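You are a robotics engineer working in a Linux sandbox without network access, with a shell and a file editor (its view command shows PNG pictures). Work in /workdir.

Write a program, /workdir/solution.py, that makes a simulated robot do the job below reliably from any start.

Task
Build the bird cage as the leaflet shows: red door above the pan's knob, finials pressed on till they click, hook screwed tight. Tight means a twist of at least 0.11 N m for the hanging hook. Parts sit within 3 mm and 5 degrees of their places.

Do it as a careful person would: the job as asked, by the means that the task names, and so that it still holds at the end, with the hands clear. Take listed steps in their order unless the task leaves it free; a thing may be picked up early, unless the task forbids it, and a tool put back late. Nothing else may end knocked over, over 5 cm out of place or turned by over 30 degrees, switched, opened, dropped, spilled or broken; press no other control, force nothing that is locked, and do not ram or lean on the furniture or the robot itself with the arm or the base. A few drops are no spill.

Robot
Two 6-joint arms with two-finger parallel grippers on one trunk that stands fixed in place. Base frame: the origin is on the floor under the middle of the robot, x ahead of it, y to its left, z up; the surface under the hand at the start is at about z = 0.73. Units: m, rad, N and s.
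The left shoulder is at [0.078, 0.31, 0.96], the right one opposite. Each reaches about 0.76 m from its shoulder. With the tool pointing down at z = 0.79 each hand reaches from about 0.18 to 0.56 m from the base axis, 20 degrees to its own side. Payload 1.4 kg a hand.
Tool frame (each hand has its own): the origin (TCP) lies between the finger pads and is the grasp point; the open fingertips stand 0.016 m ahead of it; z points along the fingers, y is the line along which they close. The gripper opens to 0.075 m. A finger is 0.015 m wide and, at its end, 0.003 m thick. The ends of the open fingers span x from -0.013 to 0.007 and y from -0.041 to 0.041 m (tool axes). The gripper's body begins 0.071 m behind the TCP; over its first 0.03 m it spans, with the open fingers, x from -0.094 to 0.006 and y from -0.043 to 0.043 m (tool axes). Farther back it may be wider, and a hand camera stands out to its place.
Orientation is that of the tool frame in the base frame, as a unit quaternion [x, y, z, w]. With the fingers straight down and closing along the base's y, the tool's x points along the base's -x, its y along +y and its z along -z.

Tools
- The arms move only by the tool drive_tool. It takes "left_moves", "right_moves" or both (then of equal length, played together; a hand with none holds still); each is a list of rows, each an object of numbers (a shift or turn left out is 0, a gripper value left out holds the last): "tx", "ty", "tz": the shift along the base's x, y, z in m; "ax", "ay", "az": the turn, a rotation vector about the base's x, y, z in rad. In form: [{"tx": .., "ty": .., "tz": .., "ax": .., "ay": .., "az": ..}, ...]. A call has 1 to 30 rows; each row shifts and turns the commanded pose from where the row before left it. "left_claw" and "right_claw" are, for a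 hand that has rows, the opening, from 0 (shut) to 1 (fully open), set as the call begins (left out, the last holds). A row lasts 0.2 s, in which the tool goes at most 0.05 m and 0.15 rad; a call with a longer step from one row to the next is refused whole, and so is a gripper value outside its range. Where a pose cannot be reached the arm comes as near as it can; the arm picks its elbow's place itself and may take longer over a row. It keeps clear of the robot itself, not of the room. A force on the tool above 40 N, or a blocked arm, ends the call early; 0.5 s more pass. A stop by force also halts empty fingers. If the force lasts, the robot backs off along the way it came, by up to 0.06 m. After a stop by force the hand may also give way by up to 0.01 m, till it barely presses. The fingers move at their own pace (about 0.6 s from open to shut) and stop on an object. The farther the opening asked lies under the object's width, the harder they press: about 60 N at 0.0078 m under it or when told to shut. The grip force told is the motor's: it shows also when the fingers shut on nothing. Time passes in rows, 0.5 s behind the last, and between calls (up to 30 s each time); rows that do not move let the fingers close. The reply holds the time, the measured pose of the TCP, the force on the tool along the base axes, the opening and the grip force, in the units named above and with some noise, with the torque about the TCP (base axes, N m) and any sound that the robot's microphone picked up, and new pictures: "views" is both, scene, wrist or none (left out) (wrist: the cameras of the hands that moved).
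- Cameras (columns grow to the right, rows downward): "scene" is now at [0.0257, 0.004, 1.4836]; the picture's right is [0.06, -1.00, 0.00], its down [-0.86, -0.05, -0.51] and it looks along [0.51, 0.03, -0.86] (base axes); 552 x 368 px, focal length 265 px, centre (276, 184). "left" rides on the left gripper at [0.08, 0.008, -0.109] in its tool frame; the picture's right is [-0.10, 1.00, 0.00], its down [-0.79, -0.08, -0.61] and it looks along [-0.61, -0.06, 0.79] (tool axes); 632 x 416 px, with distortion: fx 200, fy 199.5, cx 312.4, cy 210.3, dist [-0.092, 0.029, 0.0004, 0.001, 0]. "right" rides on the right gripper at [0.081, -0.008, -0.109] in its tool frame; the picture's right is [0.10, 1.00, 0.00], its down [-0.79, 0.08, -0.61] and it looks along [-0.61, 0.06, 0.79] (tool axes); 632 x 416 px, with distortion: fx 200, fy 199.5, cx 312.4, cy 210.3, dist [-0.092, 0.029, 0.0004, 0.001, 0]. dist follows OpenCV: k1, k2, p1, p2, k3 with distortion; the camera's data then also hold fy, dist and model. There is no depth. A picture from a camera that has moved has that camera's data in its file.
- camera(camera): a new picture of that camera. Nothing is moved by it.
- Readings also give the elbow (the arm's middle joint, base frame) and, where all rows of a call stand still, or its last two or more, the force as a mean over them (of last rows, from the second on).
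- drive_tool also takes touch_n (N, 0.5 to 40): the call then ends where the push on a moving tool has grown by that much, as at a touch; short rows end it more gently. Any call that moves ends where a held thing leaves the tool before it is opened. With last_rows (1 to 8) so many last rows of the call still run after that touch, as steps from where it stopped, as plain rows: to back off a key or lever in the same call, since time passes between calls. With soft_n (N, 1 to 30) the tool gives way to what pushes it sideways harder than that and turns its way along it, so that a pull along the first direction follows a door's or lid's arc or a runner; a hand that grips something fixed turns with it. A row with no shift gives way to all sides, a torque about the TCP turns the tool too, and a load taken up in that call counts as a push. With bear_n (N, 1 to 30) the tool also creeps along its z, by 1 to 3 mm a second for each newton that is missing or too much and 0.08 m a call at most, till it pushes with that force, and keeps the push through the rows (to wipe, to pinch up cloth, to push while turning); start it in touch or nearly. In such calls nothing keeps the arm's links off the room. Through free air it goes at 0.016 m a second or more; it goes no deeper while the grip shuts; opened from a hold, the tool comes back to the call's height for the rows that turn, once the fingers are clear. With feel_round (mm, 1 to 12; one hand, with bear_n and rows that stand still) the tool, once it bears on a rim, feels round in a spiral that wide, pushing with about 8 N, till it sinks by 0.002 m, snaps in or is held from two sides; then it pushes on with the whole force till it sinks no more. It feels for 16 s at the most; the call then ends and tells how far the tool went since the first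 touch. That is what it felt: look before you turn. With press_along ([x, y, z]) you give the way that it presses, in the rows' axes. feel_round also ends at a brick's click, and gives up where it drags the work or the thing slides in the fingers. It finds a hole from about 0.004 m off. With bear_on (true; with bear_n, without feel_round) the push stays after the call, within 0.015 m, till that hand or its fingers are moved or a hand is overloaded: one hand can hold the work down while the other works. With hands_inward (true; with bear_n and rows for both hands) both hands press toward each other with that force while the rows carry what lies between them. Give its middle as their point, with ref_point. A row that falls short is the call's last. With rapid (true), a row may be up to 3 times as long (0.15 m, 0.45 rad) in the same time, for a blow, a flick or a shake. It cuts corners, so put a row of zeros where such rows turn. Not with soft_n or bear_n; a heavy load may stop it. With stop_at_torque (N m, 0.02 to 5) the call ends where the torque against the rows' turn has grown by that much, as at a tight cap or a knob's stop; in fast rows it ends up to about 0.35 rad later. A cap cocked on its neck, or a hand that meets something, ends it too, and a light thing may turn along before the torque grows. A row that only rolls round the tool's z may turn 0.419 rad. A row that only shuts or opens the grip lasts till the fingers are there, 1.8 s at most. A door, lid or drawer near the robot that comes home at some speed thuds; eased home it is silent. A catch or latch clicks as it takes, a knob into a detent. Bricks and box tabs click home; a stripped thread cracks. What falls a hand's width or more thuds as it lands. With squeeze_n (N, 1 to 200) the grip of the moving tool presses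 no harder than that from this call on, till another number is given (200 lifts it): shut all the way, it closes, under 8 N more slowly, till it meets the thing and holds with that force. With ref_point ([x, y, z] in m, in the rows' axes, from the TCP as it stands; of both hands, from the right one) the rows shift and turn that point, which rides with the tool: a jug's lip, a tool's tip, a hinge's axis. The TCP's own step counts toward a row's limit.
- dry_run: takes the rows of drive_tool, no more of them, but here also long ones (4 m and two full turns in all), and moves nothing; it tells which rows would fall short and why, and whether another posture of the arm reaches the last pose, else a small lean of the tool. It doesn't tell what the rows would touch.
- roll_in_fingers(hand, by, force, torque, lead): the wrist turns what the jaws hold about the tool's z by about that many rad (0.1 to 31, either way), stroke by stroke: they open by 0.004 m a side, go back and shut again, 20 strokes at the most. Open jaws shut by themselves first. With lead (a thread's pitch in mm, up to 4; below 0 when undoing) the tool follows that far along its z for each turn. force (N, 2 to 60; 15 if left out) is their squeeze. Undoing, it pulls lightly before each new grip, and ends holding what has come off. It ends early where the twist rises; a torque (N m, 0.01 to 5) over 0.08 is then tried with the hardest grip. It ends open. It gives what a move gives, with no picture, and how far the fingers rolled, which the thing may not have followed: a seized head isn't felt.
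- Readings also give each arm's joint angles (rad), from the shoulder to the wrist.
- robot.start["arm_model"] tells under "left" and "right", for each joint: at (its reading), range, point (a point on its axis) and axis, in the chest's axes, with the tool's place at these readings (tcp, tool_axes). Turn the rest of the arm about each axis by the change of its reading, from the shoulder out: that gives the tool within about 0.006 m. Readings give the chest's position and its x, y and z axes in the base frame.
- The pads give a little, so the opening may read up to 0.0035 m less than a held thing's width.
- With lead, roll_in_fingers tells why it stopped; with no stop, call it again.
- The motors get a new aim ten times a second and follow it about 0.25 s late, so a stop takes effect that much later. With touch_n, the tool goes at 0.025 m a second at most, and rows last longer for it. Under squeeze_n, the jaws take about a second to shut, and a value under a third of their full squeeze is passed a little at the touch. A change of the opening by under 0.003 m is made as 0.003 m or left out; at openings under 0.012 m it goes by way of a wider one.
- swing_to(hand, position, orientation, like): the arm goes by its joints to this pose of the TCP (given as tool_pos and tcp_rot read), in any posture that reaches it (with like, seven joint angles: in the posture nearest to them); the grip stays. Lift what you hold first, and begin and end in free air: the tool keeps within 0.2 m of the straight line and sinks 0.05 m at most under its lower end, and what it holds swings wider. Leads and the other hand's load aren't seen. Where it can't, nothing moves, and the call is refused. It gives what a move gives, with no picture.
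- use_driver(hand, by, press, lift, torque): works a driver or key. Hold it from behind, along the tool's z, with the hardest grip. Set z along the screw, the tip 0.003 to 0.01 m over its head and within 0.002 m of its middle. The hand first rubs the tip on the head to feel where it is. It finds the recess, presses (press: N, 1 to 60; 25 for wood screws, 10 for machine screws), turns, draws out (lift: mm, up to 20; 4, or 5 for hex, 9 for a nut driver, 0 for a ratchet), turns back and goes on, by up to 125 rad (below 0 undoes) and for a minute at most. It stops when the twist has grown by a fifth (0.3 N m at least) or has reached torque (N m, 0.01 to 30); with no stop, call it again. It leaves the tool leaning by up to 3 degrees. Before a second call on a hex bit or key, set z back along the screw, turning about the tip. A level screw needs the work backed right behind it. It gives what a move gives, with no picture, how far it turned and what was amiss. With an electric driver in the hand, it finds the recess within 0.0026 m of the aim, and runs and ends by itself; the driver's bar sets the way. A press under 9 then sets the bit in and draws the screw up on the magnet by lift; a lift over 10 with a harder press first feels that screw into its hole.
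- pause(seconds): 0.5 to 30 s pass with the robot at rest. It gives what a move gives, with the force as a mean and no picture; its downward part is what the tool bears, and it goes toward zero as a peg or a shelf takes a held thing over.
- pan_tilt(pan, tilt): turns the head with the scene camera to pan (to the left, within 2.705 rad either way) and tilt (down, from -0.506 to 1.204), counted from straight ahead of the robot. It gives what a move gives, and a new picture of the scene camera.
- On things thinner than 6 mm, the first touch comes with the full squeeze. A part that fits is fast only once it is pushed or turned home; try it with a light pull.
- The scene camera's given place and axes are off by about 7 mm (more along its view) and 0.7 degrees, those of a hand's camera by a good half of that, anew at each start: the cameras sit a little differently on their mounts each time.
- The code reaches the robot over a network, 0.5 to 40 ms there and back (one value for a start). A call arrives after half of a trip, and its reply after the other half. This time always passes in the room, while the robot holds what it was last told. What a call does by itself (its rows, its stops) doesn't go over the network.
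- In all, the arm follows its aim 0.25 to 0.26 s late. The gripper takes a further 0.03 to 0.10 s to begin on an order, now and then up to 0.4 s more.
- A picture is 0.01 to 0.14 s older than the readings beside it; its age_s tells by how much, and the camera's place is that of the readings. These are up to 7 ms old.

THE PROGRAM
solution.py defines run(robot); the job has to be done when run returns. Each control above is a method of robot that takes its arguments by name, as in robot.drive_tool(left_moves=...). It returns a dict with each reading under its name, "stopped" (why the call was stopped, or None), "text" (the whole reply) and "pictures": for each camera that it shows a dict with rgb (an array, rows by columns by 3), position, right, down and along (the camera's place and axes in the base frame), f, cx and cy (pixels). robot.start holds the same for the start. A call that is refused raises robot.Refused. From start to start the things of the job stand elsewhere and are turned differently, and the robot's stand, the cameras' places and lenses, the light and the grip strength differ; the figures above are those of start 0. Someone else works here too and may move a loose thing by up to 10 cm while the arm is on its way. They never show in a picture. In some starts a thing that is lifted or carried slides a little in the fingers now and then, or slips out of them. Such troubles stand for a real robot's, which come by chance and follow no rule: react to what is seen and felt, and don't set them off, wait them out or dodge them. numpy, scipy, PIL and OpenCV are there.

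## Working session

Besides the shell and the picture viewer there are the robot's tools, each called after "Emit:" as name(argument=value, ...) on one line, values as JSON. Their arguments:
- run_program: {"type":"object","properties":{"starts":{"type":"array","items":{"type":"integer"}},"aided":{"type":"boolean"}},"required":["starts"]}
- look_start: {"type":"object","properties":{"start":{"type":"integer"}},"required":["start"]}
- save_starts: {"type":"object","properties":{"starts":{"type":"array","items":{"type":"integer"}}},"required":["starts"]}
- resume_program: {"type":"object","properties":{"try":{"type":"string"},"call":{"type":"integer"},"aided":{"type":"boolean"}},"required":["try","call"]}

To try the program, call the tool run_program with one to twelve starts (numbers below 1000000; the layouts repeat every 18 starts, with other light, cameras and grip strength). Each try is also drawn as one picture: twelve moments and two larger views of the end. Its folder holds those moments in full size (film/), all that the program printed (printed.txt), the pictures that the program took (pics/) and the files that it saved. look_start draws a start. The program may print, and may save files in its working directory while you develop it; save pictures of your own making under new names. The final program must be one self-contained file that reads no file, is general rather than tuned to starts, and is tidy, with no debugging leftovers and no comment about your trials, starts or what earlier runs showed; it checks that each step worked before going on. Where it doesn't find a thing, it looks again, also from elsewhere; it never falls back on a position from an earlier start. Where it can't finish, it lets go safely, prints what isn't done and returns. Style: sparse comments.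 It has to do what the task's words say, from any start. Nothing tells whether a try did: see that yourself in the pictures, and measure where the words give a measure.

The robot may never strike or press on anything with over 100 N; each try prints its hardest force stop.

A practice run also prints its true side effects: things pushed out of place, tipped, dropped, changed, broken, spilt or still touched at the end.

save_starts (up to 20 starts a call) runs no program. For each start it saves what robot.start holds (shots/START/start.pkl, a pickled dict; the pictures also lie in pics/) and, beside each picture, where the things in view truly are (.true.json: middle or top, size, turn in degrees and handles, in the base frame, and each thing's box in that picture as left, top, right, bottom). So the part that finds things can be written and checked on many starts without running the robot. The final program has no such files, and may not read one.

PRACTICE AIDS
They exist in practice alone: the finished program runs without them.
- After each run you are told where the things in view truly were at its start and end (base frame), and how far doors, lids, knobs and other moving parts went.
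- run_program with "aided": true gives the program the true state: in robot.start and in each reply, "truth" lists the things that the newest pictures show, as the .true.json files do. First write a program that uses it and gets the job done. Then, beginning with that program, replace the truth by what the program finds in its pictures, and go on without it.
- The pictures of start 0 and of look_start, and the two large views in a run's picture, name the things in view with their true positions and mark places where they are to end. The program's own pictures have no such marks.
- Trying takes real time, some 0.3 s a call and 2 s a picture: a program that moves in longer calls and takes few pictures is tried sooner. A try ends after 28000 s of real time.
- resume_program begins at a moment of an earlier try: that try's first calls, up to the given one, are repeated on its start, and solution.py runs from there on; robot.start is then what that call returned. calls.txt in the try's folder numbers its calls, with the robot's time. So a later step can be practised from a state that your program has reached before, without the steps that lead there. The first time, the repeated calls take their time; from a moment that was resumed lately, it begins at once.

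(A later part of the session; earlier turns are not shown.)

Emit:
run_program(starts=[18,19,20,21], aided=true)

```text
start 18: the program ran to its end; ended at 671 s after 425 calls; force stops 0; side effects: none; picture: runs/019_start18/film.png
truly, at the start (base frame, m): cage base middle [0.592, 0.08, 0.753], turned -90.0 degrees; sliding pan middle [0.409, 0.091, 0.739], turned 1.0 degrees; floor grate middle [0.368, -0.203, 0.739], turned 93.0 degrees; feed cup middle [0.374, -0.381, 0.745], turned 128.0 degrees; feed cup middle [0.521, -0.424, 0.745], turned 93.0 degrees; grooved post middle [0.401, 0.41, 0.832], turned -84.0 degrees; grooved post middle [0.406, 0.358, 0.832], turned -84.0 degrees; grooved post middle [0.411, 0.307, 0.832], turned -84.0 degrees; grooved post middle [0.417, 0.255, 0.832], turned -84.0 degrees; door panel middle [0.584, 0.517, 0.807], turned 16.0 degrees; plain long panel middle [0.599, 0.467, 0.807], turned 16.0 degrees; short panel middle [0.612, 0.423, 0.807], turned 16.0 degrees; short panel middle [0.626, 0.373, 0.807], turned 16.0 degrees; perch middle [0.564, 0.288, 0.751], turned -81.0 degrees; perch middle [0.57, 0.248, 0.751], turned -81.0 degrees; cage roof middle [0.554, -0.162, 0.759], turned -84.0 degrees
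truly, at the end (base frame, m): cage base middle [0.407, 0.046, 0.753], turned -82.0 degrees; sliding pan middle [0.383, 0.041, 0.747], turned -82.0 degrees; floor grate middle [0.408, 0.045, 0.776], turned -82.0 degrees; feed cup middle [0.402, 0.085, 0.79], turned 150.0 degrees; feed cup middle [0.413, 0.006, 0.79], turned -68.0 degrees; grooved post middle [0.325, 0.125, 0.84], turned 98.0 degrees; grooved post middle [0.35, -0.052, 0.84], turned -172.0 degrees; grooved post middle [0.464, 0.145, 0.84], turned -172.0 degrees; grooved post middle [0.489, -0.033, 0.84], turned -171.0 degrees; door panel middle [0.564, 0.512, 0.807], turned 16.0 degrees; plain long panel middle [0.477, 0.056, 0.845], turned -82.0 degrees; short panel middle [0.418, -0.037, 0.845], turned 8.0 degrees; short panel middle [0.395, 0.129, 0.845], turned -171.0 degrees; perch middle [0.378, 0.041, 0.867], turned -172.0 degrees; perch middle [0.435, 0.05, 0.867], turned -172.0 degrees; cage roof middle [0.554, -0.162, 0.759], turned -84.0 degrees
 "solution.py", line 13, in run
    job.k=k; job.attempt(step); job.k=k+1; checkpoint(job,f'step {k} done')
             ~~~~~~~~~~~^^^^^^
  File "/workdir/dev/core.py", line 2393, in attempt
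    self.recover()
    ~~~~~~~~~~~~^^
  File "/workdir/dev/core.py", line 1874, in recover
    raise Trouble(f'the {thing.kind.name} is nowhere to be seen')
core.Trouble: the door panel is nowhere to be seen

start 19: the program ran to its end; ended at 184 s after 131 calls; force stops 0; side effects: cage grate is still touched; picture: runs/019_start19/film.png
truly, at the start (base frame, m): cage base middle [0.492, 0.08, 0.753], turned -90.0 degrees; sliding pan middle [0.31, 0.075, 0.739], turned 4.0 degrees; floor grate middle [0.284, -0.114, 0.739], turned -95.0 degrees; feed cup middle [0.34, -0.237, 0.745], turned 9.0 degrees; feed cup middle [0.261, -0.246, 0.745], turned -140.0 degrees; grooved post middle [0.273, 0.413, 0.832], turned -85.0 degrees; grooved post middle [0.277, 0.361, 0.832], turned -85.0 degrees; grooved post middle [0.282, 0.309, 0.832], turned -85.0 degrees; grooved post middle [0.287, 0.257, 0.832], turned -85.0 degrees; door panel middle [0.449, 0.514, 0.807], turned 29.0 degrees; plain long panel middle [0.474, 0.468, 0.807], turned 29.0 degrees; short panel middle [0.496, 0.428, 0.807], turned 29.0 degrees; short panel middle [0.521, 0.382, 0.807], turned 29.0 degrees; perch middle [0.428, 0.266, 0.751], turned -80.0 degrees; perch middle [0.435, 0.226, 0.751], turned -80.0 degrees; cage roof middle [0.494, -0.159, 0.759], turned -86.0 degrees
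truly, at the end (base frame, m): cage base middle [0.378, 0.051, 0.753], turned -82.0 degrees; sliding pan middle [0.353, 0.046, 0.747], turned -81.0 degrees; floor grate middle [0.381, 0.049, 0.789], turned -83.0 degrees; feed cup middle [0.34, -0.237, 0.745], turned 9.0 degrees; feed cup middle [0.261, -0.246, 0.745], turned -140.0 degrees; grooved post middle [0.273, 0.413, 0.832], turned -85.0 degrees; grooved post middle [0.277, 0.361, 0.832], turned -85.0 degrees; grooved post middle [0.282, 0.309, 0.832], turned -85.0 degrees; grooved post middle [0.287, 0.257, 0.832], turned -85.0 degrees; door panel middle [0.449, 0.514, 0.807], turned 29.0 degrees; plain long panel middle [0.474, 0.468, 0.807], turned 29.0 degrees; short panel middle [0.496, 0.428, 0.807], turned 29.0 degrees; short panel middle [0.521, 0.382, 0.807], turned 29.0 degrees; perch middle [0.428, 0.266, 0.751], turned -80.0 degrees; perch middle [0.435, 0.226, 0.751], turned -80.0 degrees; cage roof middle [0.494, -0.159, 0.759], turned -86.0 degrees
.recover()
    ~~~~~~~~~~~~^^
  File "/workdir/dev/core.py", line 1855, in recover
    self.park(hand)
    ~~~~~~~~~^^^^^^
  File "/workdir/dev/core.py", line 1569, in park
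    hand.go(PARKED[hand.side])
    ~~~~~~~^^^^^^^^^^^^^^^^^^^
  File "/workdir/dev/core.py", line 1398, in go
    raise Trouble(f'the {self.side} hand was stopped on its way')
core.Trouble: the left hand was stopped on its way

start 20: the program ran to its end; ended at 717 s after 499 calls; force stops 0; side effects: none; picture: runs/019_start20/film.png
truly, at the start (base frame, m): cage base middle [0.596, 0.061, 0.753], turned 178.0 degrees; sliding pan middle [0.371, 0.069, 0.739], turned -1.0 degrees; floor grate middle [0.374, -0.135, 0.739], turned -97.0 degrees; feed cup middle [0.306, -0.292, 0.745], turned 28.0 degrees; feed cup middle [0.507, -0.474, 0.745], turned -28.0 degrees; grooved post middle [0.367, 0.469, 0.832], turned -102.0 degrees; grooved post middle [0.357, 0.418, 0.832], turned -102.0 degrees; grooved post middle [0.346, 0.368, 0.832], turned -102.0 degrees; grooved post middle [0.335, 0.317, 0.832], turned -102.0 degrees; door panel middle [0.553, 0.481, 0.807], turned -15.0 degrees; plain long panel middle [0.539, 0.431, 0.807], turned -15.0 degrees; short panel middle [0.527, 0.387, 0.807], turned -15.0 degrees; short panel middle [0.514, 0.336, 0.807], turned -15.0 degrees; perch middle [0.552, 0.234, 0.751], turned -103.0 degrees; perch middle [0.543, 0.195, 0.751], turned -103.0 degrees; cage roof middle [0.549, -0.209, 0.759], turned -92.0 degrees
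truly, at the end (base frame, m): cage base middle [0.369, 0.02, 0.753], turned -89.0 degrees; sliding pan middle [0.344, 0.019, 0.747], turned -89.0 degrees; floor grate middle [0.368, 0.021, 0.776], turned -89.0 degrees; feed cup middle [0.367, 0.061, 0.79], turned -137.0 degrees; feed cup middle [0.369, -0.019, 0.79], turned -166.0 degrees; grooved post middle [0.297, 0.108, 0.84], turned 91.0 degrees; grooved post middle [0.301, -0.071, 0.84], turned 91.0 degrees; grooved post middle [0.437, 0.112, 0.84], turned 91.0 degrees; grooved post middle [0.441, -0.068, 0.84], turned 92.0 degrees; door panel middle [0.553, 0.481, 0.807], turned -15.0 degrees; plain long panel middle [0.438, 0.023, 0.845], turned -89.0 degrees; short panel middle [0.37, -0.064, 0.845], turned 2.0 degrees; short panel middle [0.366, 0.104, 0.845], turned -178.0 degrees; perch middle [0.34, 0.02, 0.867], turned -179.0 degrees; perch middle [0.396, 0.021, 0.867], turned -179.0 degrees; cage roof middle [0.549, -0.209, 0.759], turned -92.0 degrees
all last):
  File "solution.py", line 13, in run
    job.k=k; job.attempt(step); job.k=k+1; checkpoint(job,f'step {k} done')
             ~~~~~~~~~~~^^^^^^
  File "/workdir/dev/core.py", line 2394, in attempt
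    return step()
  File "/workdir/dev/core.py", line 2359, in fit_next
    thing = min(loose, key=lambda t: (t.home is None, abs(t.pose[1, 3])))
ValueError: min() iterable argument is empty

start 21: the program ran to its end; ended at 218 s after 143 calls; force stops 0; side effects: cage grate is still touched; picture: runs/019_start21/film.png
truly, at the start (base frame, m): cage base middle [0.492, 0.08, 0.753], turned -90.0 degrees; sliding pan middle [0.311, 0.083, 0.739], turned 1.0 degrees; floor grate middle [0.272, -0.113, 0.739], turned 87.0 degrees; feed cup middle [0.332, -0.255, 0.745], turned -8.0 degrees; feed cup middle [0.305, -0.41, 0.745], turned 2.0 degrees; grooved post middle [0.319, 0.533, 0.832], turned -101.0 degrees; grooved post middle [0.309, 0.482, 0.832], turned -101.0 degrees; grooved post middle [0.3, 0.431, 0.832], turned -101.0 degrees; grooved post middle [0.29, 0.38, 0.832], turned -101.0 degrees; door panel middle [0.48, 0.533, 0.807], turned 13.0 degrees; plain long panel middle [0.492, 0.483, 0.807], turned 13.0 degrees; short panel middle [0.502, 0.438, 0.807], turned 13.0 degrees; short panel middle [0.514, 0.387, 0.807], turned 13.0 degrees; perch middle [0.58, 0.284, 0.751], turned -112.0 degrees; perch middle [0.565, 0.247, 0.751], turned -112.0 degrees; cage roof middle [0.487, -0.171, 0.759], turned -88.0 degrees
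truly, at the end (base frame, m): cage base middle [0.365, 0.063, 0.753], turned -82.0 degrees; sliding pan middle [0.341, 0.059, 0.747], turned -82.0 degrees; floor grate middle [0.365, 0.062, 0.783], turned 98.0 degrees; feed cup middle [0.332, -0.255, 0.745], turned -8.0 degrees; grooved post middle [0.319, 0.533, 0.832], turned -101.0 degrees; grooved post middle [0.309, 0.482, 0.832], turned -101.0 degrees; grooved post middle [0.3, 0.431, 0.832], turned -101.0 degrees; grooved post middle [0.29, 0.38, 0.832], turned -101.0 degrees; door panel middle [0.48, 0.533, 0.807], turned 13.0 degrees; plain long panel middle [0.492, 0.483, 0.807], turned 13.0 degrees; short panel middle [0.502, 0.438, 0.807], turned 13.0 degrees; short panel middle [0.514, 0.387, 0.807], turned 13.0 degrees; perch middle [0.58, 0.284, 0.751], turned -112.0 degrees; perch middle [0.565, 0.247, 0.751], turned -112.0 degrees; cage roof middle [0.487, -0.171, 0.759], turned -88.0 degrees; finial middle [0.429, -0.334, 0.753], turned -99.0 degrees
.recover()
    ~~~~~~~~~~~~^^
  File "/workdir/dev/core.py", line 1855, in recover
    self.park(hand)
    ~~~~~~~~~^^^^^^
  File "/workdir/dev/core.py", line 1569, in park
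    hand.go(PARKED[hand.side])
    ~~~~~~~^^^^^^^^^^^^^^^^^^^
  File "/workdir/dev/core.py", line 1398, in go
    raise Trouble(f'the {self.side} hand was stopped on its way')
core.Trouble: the left hand was stopped on its way
```

```bash
cd /workdir; cat /tmp/ad.out; for s in 19 21; do echo "=== $s"; grep -v "drive_tool\|^\[[0-9]*\] see" runs/019_start$s/trace.txt | cut -c1-170 | head -60; grep -n "drive_tool" runs/019_start$s/trace.txt | tail -8 | cut -c1-330; done
```

```text
1 ok 65s base [370.  50.] -75 ease 0.49 slides 5 picks 20 early relays 1 low []
5 ok 69s base [370.  60.] -82 ease 0.51 slides 5 picks 20  relays 1 low []
7 ok 94s base [390.  60.] -83 ease 0.46 slides 5 picks 20  relays 1 low []
11 ok 98s base [370.  60.] -83 ease 0.51 slides 5 picks 20  relays 1 low []
12 ok 67s base [370. -30.] -90 ease 0.42 slides 5 picks 20  relays 1 low []
13 ok 75s base [370. 100.] -75 ease 0.35 slides 5 picks 21 early relays 0 low [('finial', -0.27)]
14 ok 78s base [370.  20.] -90 ease 0.43 slides 5 picks 20  relays 1 low []
16 ok 62s base [370. -30.] -97 ease 0.42 slides 5 picks 20  relays 1 low []
=== 19
[3] pan_tilt r 0 {'pan': 0.0, 'tilt': 1.05} t 7.1 F [-0.9, -0.5, -0.5] w 74.9
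[13] == checkpoint step 0 done real 47
[13] fit pan left 0.06 tilt 20 [ 30.  -72.5  12. ] 0.0
[29] pan off [ -0.8 -33.2  -2.6  -2.6   0.4   0.3]
[36] pan off [-0.4  1.9  2.5  0.5 -0.2 -0.2]
[38] pan off [ 1.   0.4  1.7  0.1  0.2 -0.2]
[42] == checkpoint step 1 done real 88
[42] work pose [   440.      70.     727.7 270000. ] 0.15 0.47 -1.01
[42] fit grate right 0.17 tilt 15 [-40.    0.   12.5] -45.000000000000014
[52] work pose [   380.      50.     729.8 277500. ] 0.47 0.47 -1.01
[60] slid [-6.9 10.4 -0.8 -0.2 -0.2  2.1] [ 2.8  1.  -0.4]
[62] slid [-3.   3.7 -0.7 -0.2 -0.1  1.5] [ 0.6  1.8 -1.6]
[64] slid [ 1.7 -1.1 -0.5 -0.1 -0.1 -0.5] [0.8 0.6 0.2]
[66] slid [ 1.4 -1.5 -0.6  0.  -0.   0. ] [ 1.9  1.2 -1.5]
[68] slid [ 1.3 -1.3 -0.7 -0.  -0.  -0.1] [ 0.8 -0.1 -4. ]
[72] work pose [   380.      50.     729.7 277500. ] 0.47 0.47 0.47
[72] == checkpoint step 2 done real 143
[78] pan off [ 0.9 -0.7  0.3  0.1  0.   0.8] [0.5 0.5 0.3 0.2 0.2 0.2]
[78] == checkpoint step 3 done real 155
[80] == checkpoint hover real 160
[82]    hover [-1. -1.] [-2.3 -4.8  1.8] [ 3.4 -2.1  0.3] [ 0.1 -0.7  0.8]
[83]    dip [-0.4 -3.6 -5.9] [ 3.5 -2.5  0. ] [0.4 1.  0.6]
[84]    slid [ 1.4 -1.5 -5.9] [ 3.6 -2.7 -0.1] [-1.1  0.3  0.1]
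[85]    up [ 0.6  0.3 -6.7] [ 2.7 -2.5 -0. ] [-0.3 -0.3 -1. ]
[87]    seen [ 0.6  0.6 -6.6] [ 2.8 -2.5 -0.1] [ 0.4 -0.1 -0.6]
[90]    hover [-1.  1.] [ 0.4 -0.7 -1. ] [ 2.8 -2.5 -0.1] [-0.4  1.1  0.4]
[91]    dip [ 0.4 -0.7 -1. ] [ 2.8 -2.5 -0.1] [-0.2  1.  -0.1]
[92]    slid [ 0.4 -0.7 -1. ] [ 2.8 -2.5 -0.1] [0.4 0.7 0.1]
[93]    up [ 0.8 -0.7  0.4] [ 4.3 -0.2 -0.2] [-2.3 -1.3  3. ]
[95]    seen [ 0.4 -0.9  1.3] [ 4.5 -0.  -0.1] [-2.1 -1.4  3.3]
[98]    hover [ 1. -1.] [-7.3  0.3  1.9] [ 5.8  2.5 -0.8] [-1.6 -0.5 -0.4]
[99]    dip [-4.5 -2.2 -6.2] [ 4.6  3.1 -0.3] [-1.7 -1.1  1.8]
[100]    slid [-2.7  0.1 -6.1] [ 4.8  3.  -0.4] [-1.5 -1.7  0. ]
[101]    up [-4.   1.9 -2. ] [ 2.5  1.3 -0.5] [ 0.2 -0.6  3.5]
[103]    seen [-3.7  1.  -2.6] [ 2.4  1.5 -0.3] [-0.1  0.6  3.7]
[106]    hover [1. 1.] [-3.1 -1.1  2.3] [ 2.4  1.5 -0.3] [ 0.2 -0.3  4. ]
[107]    dip [-3.1 -1.2  2.3] [ 2.4  1.5 -0.3] [-0.5  0.5  3.2]
[108]    slid [-3.1 -1.1  2.3] [ 2.3  1.5 -0.3] [0.7 0.  3.2]
[109]    up [-3.5 -1.1  6.5] [ 3.8  0.2 -0.1] [-2.  -0.7  8.1]
[111]    seen [-3.  -1.8  7.5] [ 3.8  0.1 -0.2] [-1.6  0.1  8.3]
[114]    hover [-1. -1.] [2.8 0.8 0.8] [ 5.1 -2.  -0.3] [1.1 0.1 1.5]
[115]    dip [ 0.8 -0.4 -0.3] [ 4.6 -2.4 -0.4] [-0.1 -0.2  7. ]
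[116]    slid [ 3.4  1.1 -0.5] [ 4.7 -2.3 -0.3] [-2.4 -0.8  4.5]
[117]    up [ 1.9  0.3 -0.1] [ 3.  -1.3 -0.4] [-1.2  0.4  6.2]
[119]    seen [2.7 1.4 1.6] [ 0.9 -2.3 -0.7] [-1.2 -0.4  6.1]
[122]    hover [-1.  1.] [ 1.3 -1.6  3.5] [ 0.9 -2.3 -0.7] [-0.5 -0.2  5.6]
[123]    dip [ 1.3 -1.7  3.5] [ 0.9 -2.3 -0.7] [-1.7 -0.1  5.2]
[124]    slid [ 1.2 -1.7  3.4] [ 0.9 -2.3 -0.7] [-1.2 -0.3  5.6]
[125]    up [ 1.1 -2.1  3.3] [ 0.8 -2.3 -0.8] [-0.9 -0.8  4.5]
[127]    seen [ 1.1 -2.   3.3] [ 0.8 -2.3 -0.8] [-0.9 -0.7  3.7]
[128] TROUBLE the grate does not go in
[128] == checkpoint trouble real 215
[129] TROUBLE the left hand was stopped on its way
[129] == checkpoint trouble real 218
[130] TROUBLE the left hand was stopped on its way
[130] == checkpoint trouble real 222
[131] TROUBLE the left hand was stopped on its way
[131] == checkpoint trouble real 226
[131] Traceback (most recent call last):
  File "solution.py", line 13, in run
173:[123] drive_tool r 6  t 174.2 F [-1.7, -0.1, 5.2] w 38.7 right hand out of reach, approached as far as the arm can: row 4 (row 4: the arm would meet the other arm; short by 0.007 m and 0.017 rad)
175:[124] drive_tool r 4  t 175.2 F [-1.2, -0.3, 5.6] w 38.7 right hand out of reach, approached as far as the arm can: row 2 (row 2: the arm would meet the other arm; short by 0.004 m and 0.017 rad)
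177:[125] drive_tool r 6  t 175.9 F [-0.9, -0.8, 4.5] w 38.7 right hand out of reach, approached as far as the arm can: row 1 (row 1: the arm would meet the other arm; short by 0.003 m and 0.017 rad)
179:[126] drive_tool r 5  t 176.6 F [-0.9, -0.7, 3.7] w 38.7 right hand out of reach, approached as far as the arm can: row 1 (row 1: the arm would meet the other arm; short by 0.004 m and 0.017 rad)
182:[128] drive_tool r 3  t 178.0 F [-0.9, -0.8, 5.3] w 38.7 right hand out of reach, approached as far as the arm can: row 2 (row 2: the arm would meet the other arm; short by 0.003 m and 0.017 rad)
185:[129] drive_tool l 21  t 179.8 F [0.3, 0.3, -0.4] w 0.0 left hand out of reach, approached as far as the arm can: row 1 (row 1: the arm would meet the other arm; short by 0.03 m and 0.07 rad)
188:[130] drive_tool l 21  t 181.7 F [-0.3, -0.3, -0.3] w 0.0 left hand out of reach, approached as far as the arm can: row 1 (row 1: the arm would meet the other arm; short by 0.03 m and 0.052 rad)
191:[131] drive_tool l 21  t 183.6 F [0.4, -0.5, -0.4] w 0.0 left hand out of reach, approached as far as the arm can: row 1 (row 1: the arm would meet the other arm; short by 0.03 m and 0.052 rad)
=== 21
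[3] pan_tilt r 0 {'pan': 0.0, 'tilt': 1.05} t 7.2 F [-0.3, 1.1, -0.1] w 75.0
[13] == checkpoint step 0 done real 48
[13] fit pan left 0.03 tilt 20 [ 30.  -72.5  12. ] 0.0
[29] pan off [ -1.  -32.   -2.6  -3.2   0.5  -0.4]
[36] pan off [-0.   1.2  3.4  0.6 -0.1 -0.1]
[38] pan off [-0.7 -0.7  2.8  0.   0.3  0.5]
[42] == checkpoint step 1 done real 85
[42] work pose [   370.      90.     729.2 285000. ] 0.4 0.49 -1.0
[42] fit grate right 0.16 tilt 15 [-40.    0.   12.5] -45.000000000000014
[51] TROUBLE missed the grate
[51] == checkpoint trouble real 105
[53] pan_tilt r 0 {'pan': 0.0, 'tilt': 1.05} t 97.6 F [-0.1, 0.3, 0.6] w 55.4
[53] find again grate scene 0.85 [ 273.4 -116.3  731.8]
[53] work pose [   370.     90.    730. 285000.] 0.4 0.49 -1.0
[53] fit grate right 0.14 tilt 15 [-40.    0.   12.5] -45.000000000000014
[62] work pose [   370.      60.     730.2 277500. ] 0.49 0.49 -1.0
[70] slid [-4.3 11.8 -0.4  0.   0.   2. ] [ 2.   0.9 -1.3]
[72] slid [-2.7  2.4 -0.6 -0.   0.   1. ] [ 2.1  2.5 -0.3]
[74] slid [ 0.6 -1.9 -0.5 -0.1 -0.  -0.5] [ 1.7  0.  -1.3]
[76] slid [ 1.6 -1.5 -0.1  0.  -0.  -0.2] [ 2.6  0.  -3.1]
[78] slid [ 1.2 -1.8 -0.2  0.  -0.  -0.3] [ 0.5  0.  -0.7]
[82] work pose [   370.      60.     730.3 277500. ] 0.49 0.49 0.49
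[82] == checkpoint step 2 done real 166
[83] TROUBLE the left hand was stopped on its way
[83] == checkpoint trouble real 170
[90] pan off [ 0.2 -0.2  0.3  0.1 -0.   0.1] [0.5 0.5 0.3 0.2 0.2 0.2]
[90] == checkpoint step 3 done real 185
[92] == checkpoint hover real 191
[94]    hover [-1. -1.] [-2.2 -3.1  2.1] [ 3.1 -2.3 -0. ] [-0.2  0.7 -1. ]
[95]    dip [-1.2 -3.  -5.4] [ 3.4 -2.6 -0.2] [ 0.  -0.2  1.4]
[96]    slid [ 1.5  0.4 -6.1] [ 3.4 -2.2 -0. ] [-1.4  0.4 -0.5]
[97]    up [ 0.7  0.1 -7.9] [ 1.8 -1.2 -0.2] [-0.5  0.2  2. ]
[99]    seen [ 0.8  0.4 -7.4] [ 1.7 -1.1 -0.2] [0.2 0.8 1.5]
[102]    hover [-1.  1.] [ 0.5 -0.5 -3.9] [ 1.7 -1.2 -0.2] [0.1 1.1 1.5]
[103]    dip [ 0.5 -0.5 -3.9] [ 1.7 -1.2 -0.2] [0.8 0.9 0.4]
[104]    slid [ 0.6 -0.5 -4. ] [ 1.7 -1.2 -0.2] [0.9 0.9 1.4]
[105]    up [ 0.8 -0.1 -2.3] [ 3.3  0.9 -0.1] [-2.2 -0.9  3.5]
[107]    seen [ 0.7 -0.4 -1.7] [ 3.2  0.7 -0.1] [-1.7 -0.4  2.7]
[110]    hover [ 1. -1.] [-5.5 -0.7 -1.4] [ 5.4  3.  -0.7] [ 1.4  0.6 -0.4]
[111]    dip [-6.2 -4.6 -8.5] [ 5.   3.6 -0.3] [-0.6  0.2  3.2]
[112]    slid [-2.6 -0.7 -6.8] [ 4.2  3.  -0.3] [ 0.1 -0.9 -1. ]
[113]    up [-2.7  1.  -2.3] [ 1.4  0.9 -0.3] [-0.7  0.2  4.6]
[115]    seen [-2.3  0.8 -1.6] [ 1.2  0.9 -0.2] [-1.   0.2  3.7]
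[118]    hover [1. 1.] [-3.7 -2.1  4.2] [-2.1  2.9 -0.1] [ 0.6  1.3 -0.2]
[119]    dip [-3.7 -2.   4.3] [-2.1  2.9 -0.1] [ 0.6  0.7 -1.1]
[120]    slid [-3.7 -2.   4.2] [-2.   2.9 -0.1] [-0.1  0.9  0.1]
[121]    up [-3.7 -1.9  4.2] [-2.   3.  -0.1] [0.4 0.3 0. ]
[123]    seen [-3.8 -2.   4.1] [-2.1  2.9 -0.1] [ 0.2 -0.3 -1. ]
[126]    hover [-1. -1.] [-4.3 -2.3  9. ] [ 2.5 -3.  -0.1] [-2.7 -1.2 -0.2]
[127]    dip [-1.3 -3.4 -2.9] [ 3.1 -2.5 -0.4] [-0.4 -0.3 -0.6]
[128]    slid [ 2.  -1.3 -3.9] [ 3.1 -2.4 -0.5] [-1.1  0.3 -0.2]
[129]    up [-0.3 -2.  -4.8] [ 1.9 -1.5 -0.5] [ 0.  -0.7  2.6]
[131]    seen [ 0.6 -1.7 -5.3] [ 3.5  0.1 -0.5] [-0.7  0.1  2.3]
[134]    hover [-1.  1.] [-0.5  1.4  1.9] [ 3.5  0.1 -0.6] [ 0.5 -0.3  2.3]
[135]    dip [-0.5  1.4  1.9] [ 3.5  0.1 -0.6] [1.  0.7 1.8]
[136]    slid [-0.5  1.4  1.9] [ 3.5  0.1 -0.6] [-0.5  0.2  1.9]
[137]    up [-0.6  1.5  2.8] [ 5.2  1.6 -0.6] [-1.1 -1.9  4.6]
[139]    seen [-0.5  0.7  3.3] [ 5.   1.5 -0.6] [-0.6 -2.4  5.3]
[140] TROUBLE the grate does not go in
[140] == checkpoint trouble real 247
194:[135] drive_tool r 8  t 206.8 F [1.0, 0.7, 1.8] w 38.6 right hand out of reach, approached as far as the arm can: row 6 (row 6: the arm would meet the other arm; short by 0.007 m and 0.017 rad)
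196:[136] drive_tool r 6  t 207.6 F [-0.5, 0.2, 1.9] w 38.6 right hand out of reach, approached as far as the arm can: row 1 (row 1: the arm would meet the other arm; short by 0.004 m and 0.035 rad)
198:[137] drive_tool r 7  t 209.5 F [-1.1, -1.9, 4.6] w 38.6
200:[138] drive_tool r 2  t 210.4 F [-0.6, -2.4, 5.3] w 38.6
203:[140] drive_tool r 4  t 212.1 F [0.6, 0.1, -1.0] w 38.6
206:[141] drive_tool l 21  t 214.2 F [0.4, -0.1, 0.0] w 0.0 left hand out of reach, approached as far as the arm can: row 2 (row 2: the arm would meet the other arm; short by 0.028 m and 0.052 rad)
209:[142] drive_tool l 21  t 215.9 F [-0.1, -1.0, -0.7] w 0.0 left hand out of reach, approached as far as the arm can: row 1 (row 1: the arm would meet the other arm; short by 0.028 m and 0.052 rad)
212:[143] drive_tool l 21  t 217.6 F [-0.9, -0.7, -0.9] w 0.0 left hand out of reach, approached as far as the arm can: row 1 (row 1: the arm would meet the other arm; short by 0.029 m and 0.052 rad)
```

```bash
cd /workdir && grep -h "^\[\(7[89]\|8[0-9]\)\]" runs/019_start19/trace.txt | cut -c1-250; echo; grep -h "^\[\(4[2-9]\|5[0-2]\|8[3-5]\|9[4-9]\)\]" runs/019_start21/trace.txt | cut -c1-250; grep -h "would meet" runs/0*/trace.txt | cut -c1-30 | wc -l;  grep -l "would meet" runs/0*/trace.txt
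```

```text
[78] see left inn 0.5 0.12 base:0.85/356 [ 0.1 -0.3  0.   0.   0.  -0. ] pan:0.77/224 [ 0.9 -0.7  0.3  0.1  0.   0.8]
[78] pan off [ 0.9 -0.7  0.3  0.1  0.   0.8] [0.5 0.5 0.3 0.2 0.2 0.2]
[78] == checkpoint step 3 done real 155
[79] drive_tool r 18  t 132.8 F [-0.6, 0.2, -1.1] w 38.7
[80] see right inn 0.4 0.21 base:0.79/345 [ 0.3  0.3 -0.  -0.   0.   0.1] grate:0.67/648 [-0.1  0.1  0.   0.1  0.  -0. ]
[80] == checkpoint hover real 160
[81] drive_tool r 4  t 134.7 F [0.1, -0.7, 0.8] w 38.7
[82] see right inn 1.1 0.17 base:0.74/359 [ 0.1 -0.  -0.  -0.   0.   0. ] grate:0.64/641 [-0.   0.  -0.1  0.   0.  -0. ]
[82]    hover [-1. -1.] [-2.3 -4.8  1.8] [ 3.4 -2.1  0.3] [ 0.1 -0.7  0.8]
[83] drive_tool r 4  t 136.5 F [0.4, 1.0, 0.6] w 38.7
[83]    dip [-0.4 -3.6 -5.9] [ 3.5 -2.5  0. ] [0.4 1.  0.6]
[84] drive_tool r 2  t 137.4 F [-1.1, 0.3, 0.1] w 38.7
[84]    slid [ 1.4 -1.5 -5.9] [ 3.6 -2.7 -0.1] [-1.1  0.3  0.1]
[85] drive_tool r 4  t 138.5 F [-0.3, -0.3, -1.0] w 38.7 right hand out of reach, approached as far as the arm can: row 3 (row 3: the arm would meet the other arm; short by 0.004 m and 0.017 rad)
[85]    up [ 0.6  0.3 -6.7] [ 2.7 -2.5 -0. ] [-0.3 -0.3 -1. ]
[86] drive_tool r 4  t 139.5 F [0.4, -0.1, -0.6] w 38.7 right hand out of reach, approached as far as the arm can: row 2 (row 2: the arm would meet the other arm; short by 0.003 m and 0.017 rad)
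[87] see right inn 0.4 0.08 base:0.71/350 [ 0.2 -0.2 -0.   0.   0.  -0. ] grate:0.60/573 [ 0.  -0.  -0.1  0.   0.   0. ]
[87]    seen [ 0.6  0.6 -6.6] [ 2.8 -2.5 -0.1] [ 0.4 -0.1 -0.6]
[88] drive_tool r 4  t 140.6 F [0.7, 1.3, 0.2] w 38.7 right hand out of reach, approached as far as the arm can: row 1 (row 1: the arm would meet the other arm; short by 0.004 m and 0.017 rad)
[89] drive_tool r 3  t 141.4 F [-0.4, 1.1, 0.4] w 38.7 right hand out of reach, approached as far as the arm can: row 1 (row 1: the arm would meet the other arm; short by 0.007 m and 0.052 rad)

[42] see left inn 0.9 0.06 base:0.89/345 [-0.4 -0.1 -0.1  0.  -0.   0. ] pan:0.77/181 [-0.5  0.6  0.1  0.2  0.3  0.2]
[42] == checkpoint step 1 done real 85
[42] work pose [   370.      90.     729.2 285000. ] 0.4 0.49 -1.0
[42] fit grate right 0.16 tilt 15 [-40.    0.   12.5] -45.000000000000014
[43] drive_tool l 19  t 81.5 F [-0.2, 0.5, -0.9] w 19.4
[44] drive_tool r 16 {'right_claw': 0.74} t 85.3 F [-0.7, -0.4, 0.9] w 55.0
[45] see right inn 3.8 0.43 grate:0.88/687 [-0.4 -0.6  0.1  0.  -0.   0.1]
[46] drive_tool r 3  t 86.9 F [0.3, -0.2, 0.3] w 55.0
[47] see right inn 0.3 0.11 grate:0.88/739 [-0.2  0.2  0.   0.  -0.  -0. ]
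[48] drive_tool r 6  t 88.5 F [0.5, 0.0, 0.0] w 55.0 right hand out of reach, approached as far as the arm can: row 4 (row 4: the arm would meet the robot's body; short by 0.004 m and 0.0 rad)
[49] drive_tool r 1 {'squeeze_n': 200, 'right_claw': 0.0} t 90.0 F [0.0, 0.2, -0.2] w 0.0
[50] drive_tool r 1 {'right_claw': 0.74} t 91.1 F [-0.2, 0.4, 0.0] w 55.4
[51] drive_tool r 6  t 92.8 F [0.0, 0.6, 0.0] w 55.4
[51] TROUBLE missed the grate
[51] == checkpoint trouble real 105
[52] drive_tool r 16  t 96.6 F [0.9, 0.1, 0.4] w 55.4
[83] drive_tool l 17 {'left_claw': 0.0} t 146.4 F [1.0, 0.0, 0.5] w 0.0 left hand out of reach, approached as far as the arm can: row 15 (row 15: the arm would meet the robot's body; short by 0.007 m and 0.052 rad)
[83] TROUBLE the left hand was stopped on its way
[83] == checkpoint trouble real 170
[84] drive_tool l 19  t 150.7 F [-0.8, 0.2, -0.2] w 0.0
[85] drive_tool l 20 {'left_claw': 0.0} t 155.3 F [0.2, -0.7, 0.8] w 0.0
[94] see right inn 1.1 0.25 base:0.79/349 [-0. -0. -0. -0.  0.  0.] grate:0.72/733 [ 0.1 -0.1 -0.2 -0.   0.  -0. ]
[94]    hover [-1. -1.] [-2.2 -3.1  2.1] [ 3.1 -2.3 -0. ] [-0.2  0.7 -1. ]
[95] drive_tool r 4  t 171.2 F [0.0, -0.2, 1.4] w 38.6
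[95]    dip [-1.2 -3.  -5.4] [ 3.4 -2.6 -0.2] [ 0.  -0.2  1.4]
[96] drive_tool r 2  t 172.1 F [-1.4, 0.4, -0.5] w 38.6
[96]    slid [ 1.5  0.4 -6.1] [ 3.4 -2.2 -0. ] [-1.4  0.4 -0.5]
[97] drive_tool r 4  t 173.2 F [-0.5, 0.2, 2.0] w 38.6 right hand out of reach, approached as far as the arm can: row 3 (row 3: the arm would meet the other arm; short by 0.004 m and 0.017 rad)
[97]    up [ 0.7  0.1 -7.9] [ 1.8 -1.2 -0.2] [-0.5  0.2  2. ]
[98] drive_tool r 3  t 174.1 F [0.2, 0.8, 1.5] w 38.6 right hand out of reach, approached as far as the arm can: row 2 (row 2: the arm would meet the other arm; short by 0.004 m and 0.017 rad)
[99] see right inn 0.7 0.03 base:0.82/372 [ 0.1 -0.1 -0.   0.   0.  -0. ] grate:0.68/634 [ 0.1 -0.  -0.  -0.  -0.   0. ]
[99]    seen [ 0.8  0.4 -7.4] [ 1.7 -1.1 -0.2] [0.2 0.8 1.5]
68
runs/019_start19/trace.txt
runs/019_start20/trace.txt
runs/019_start21/trace.txt
```

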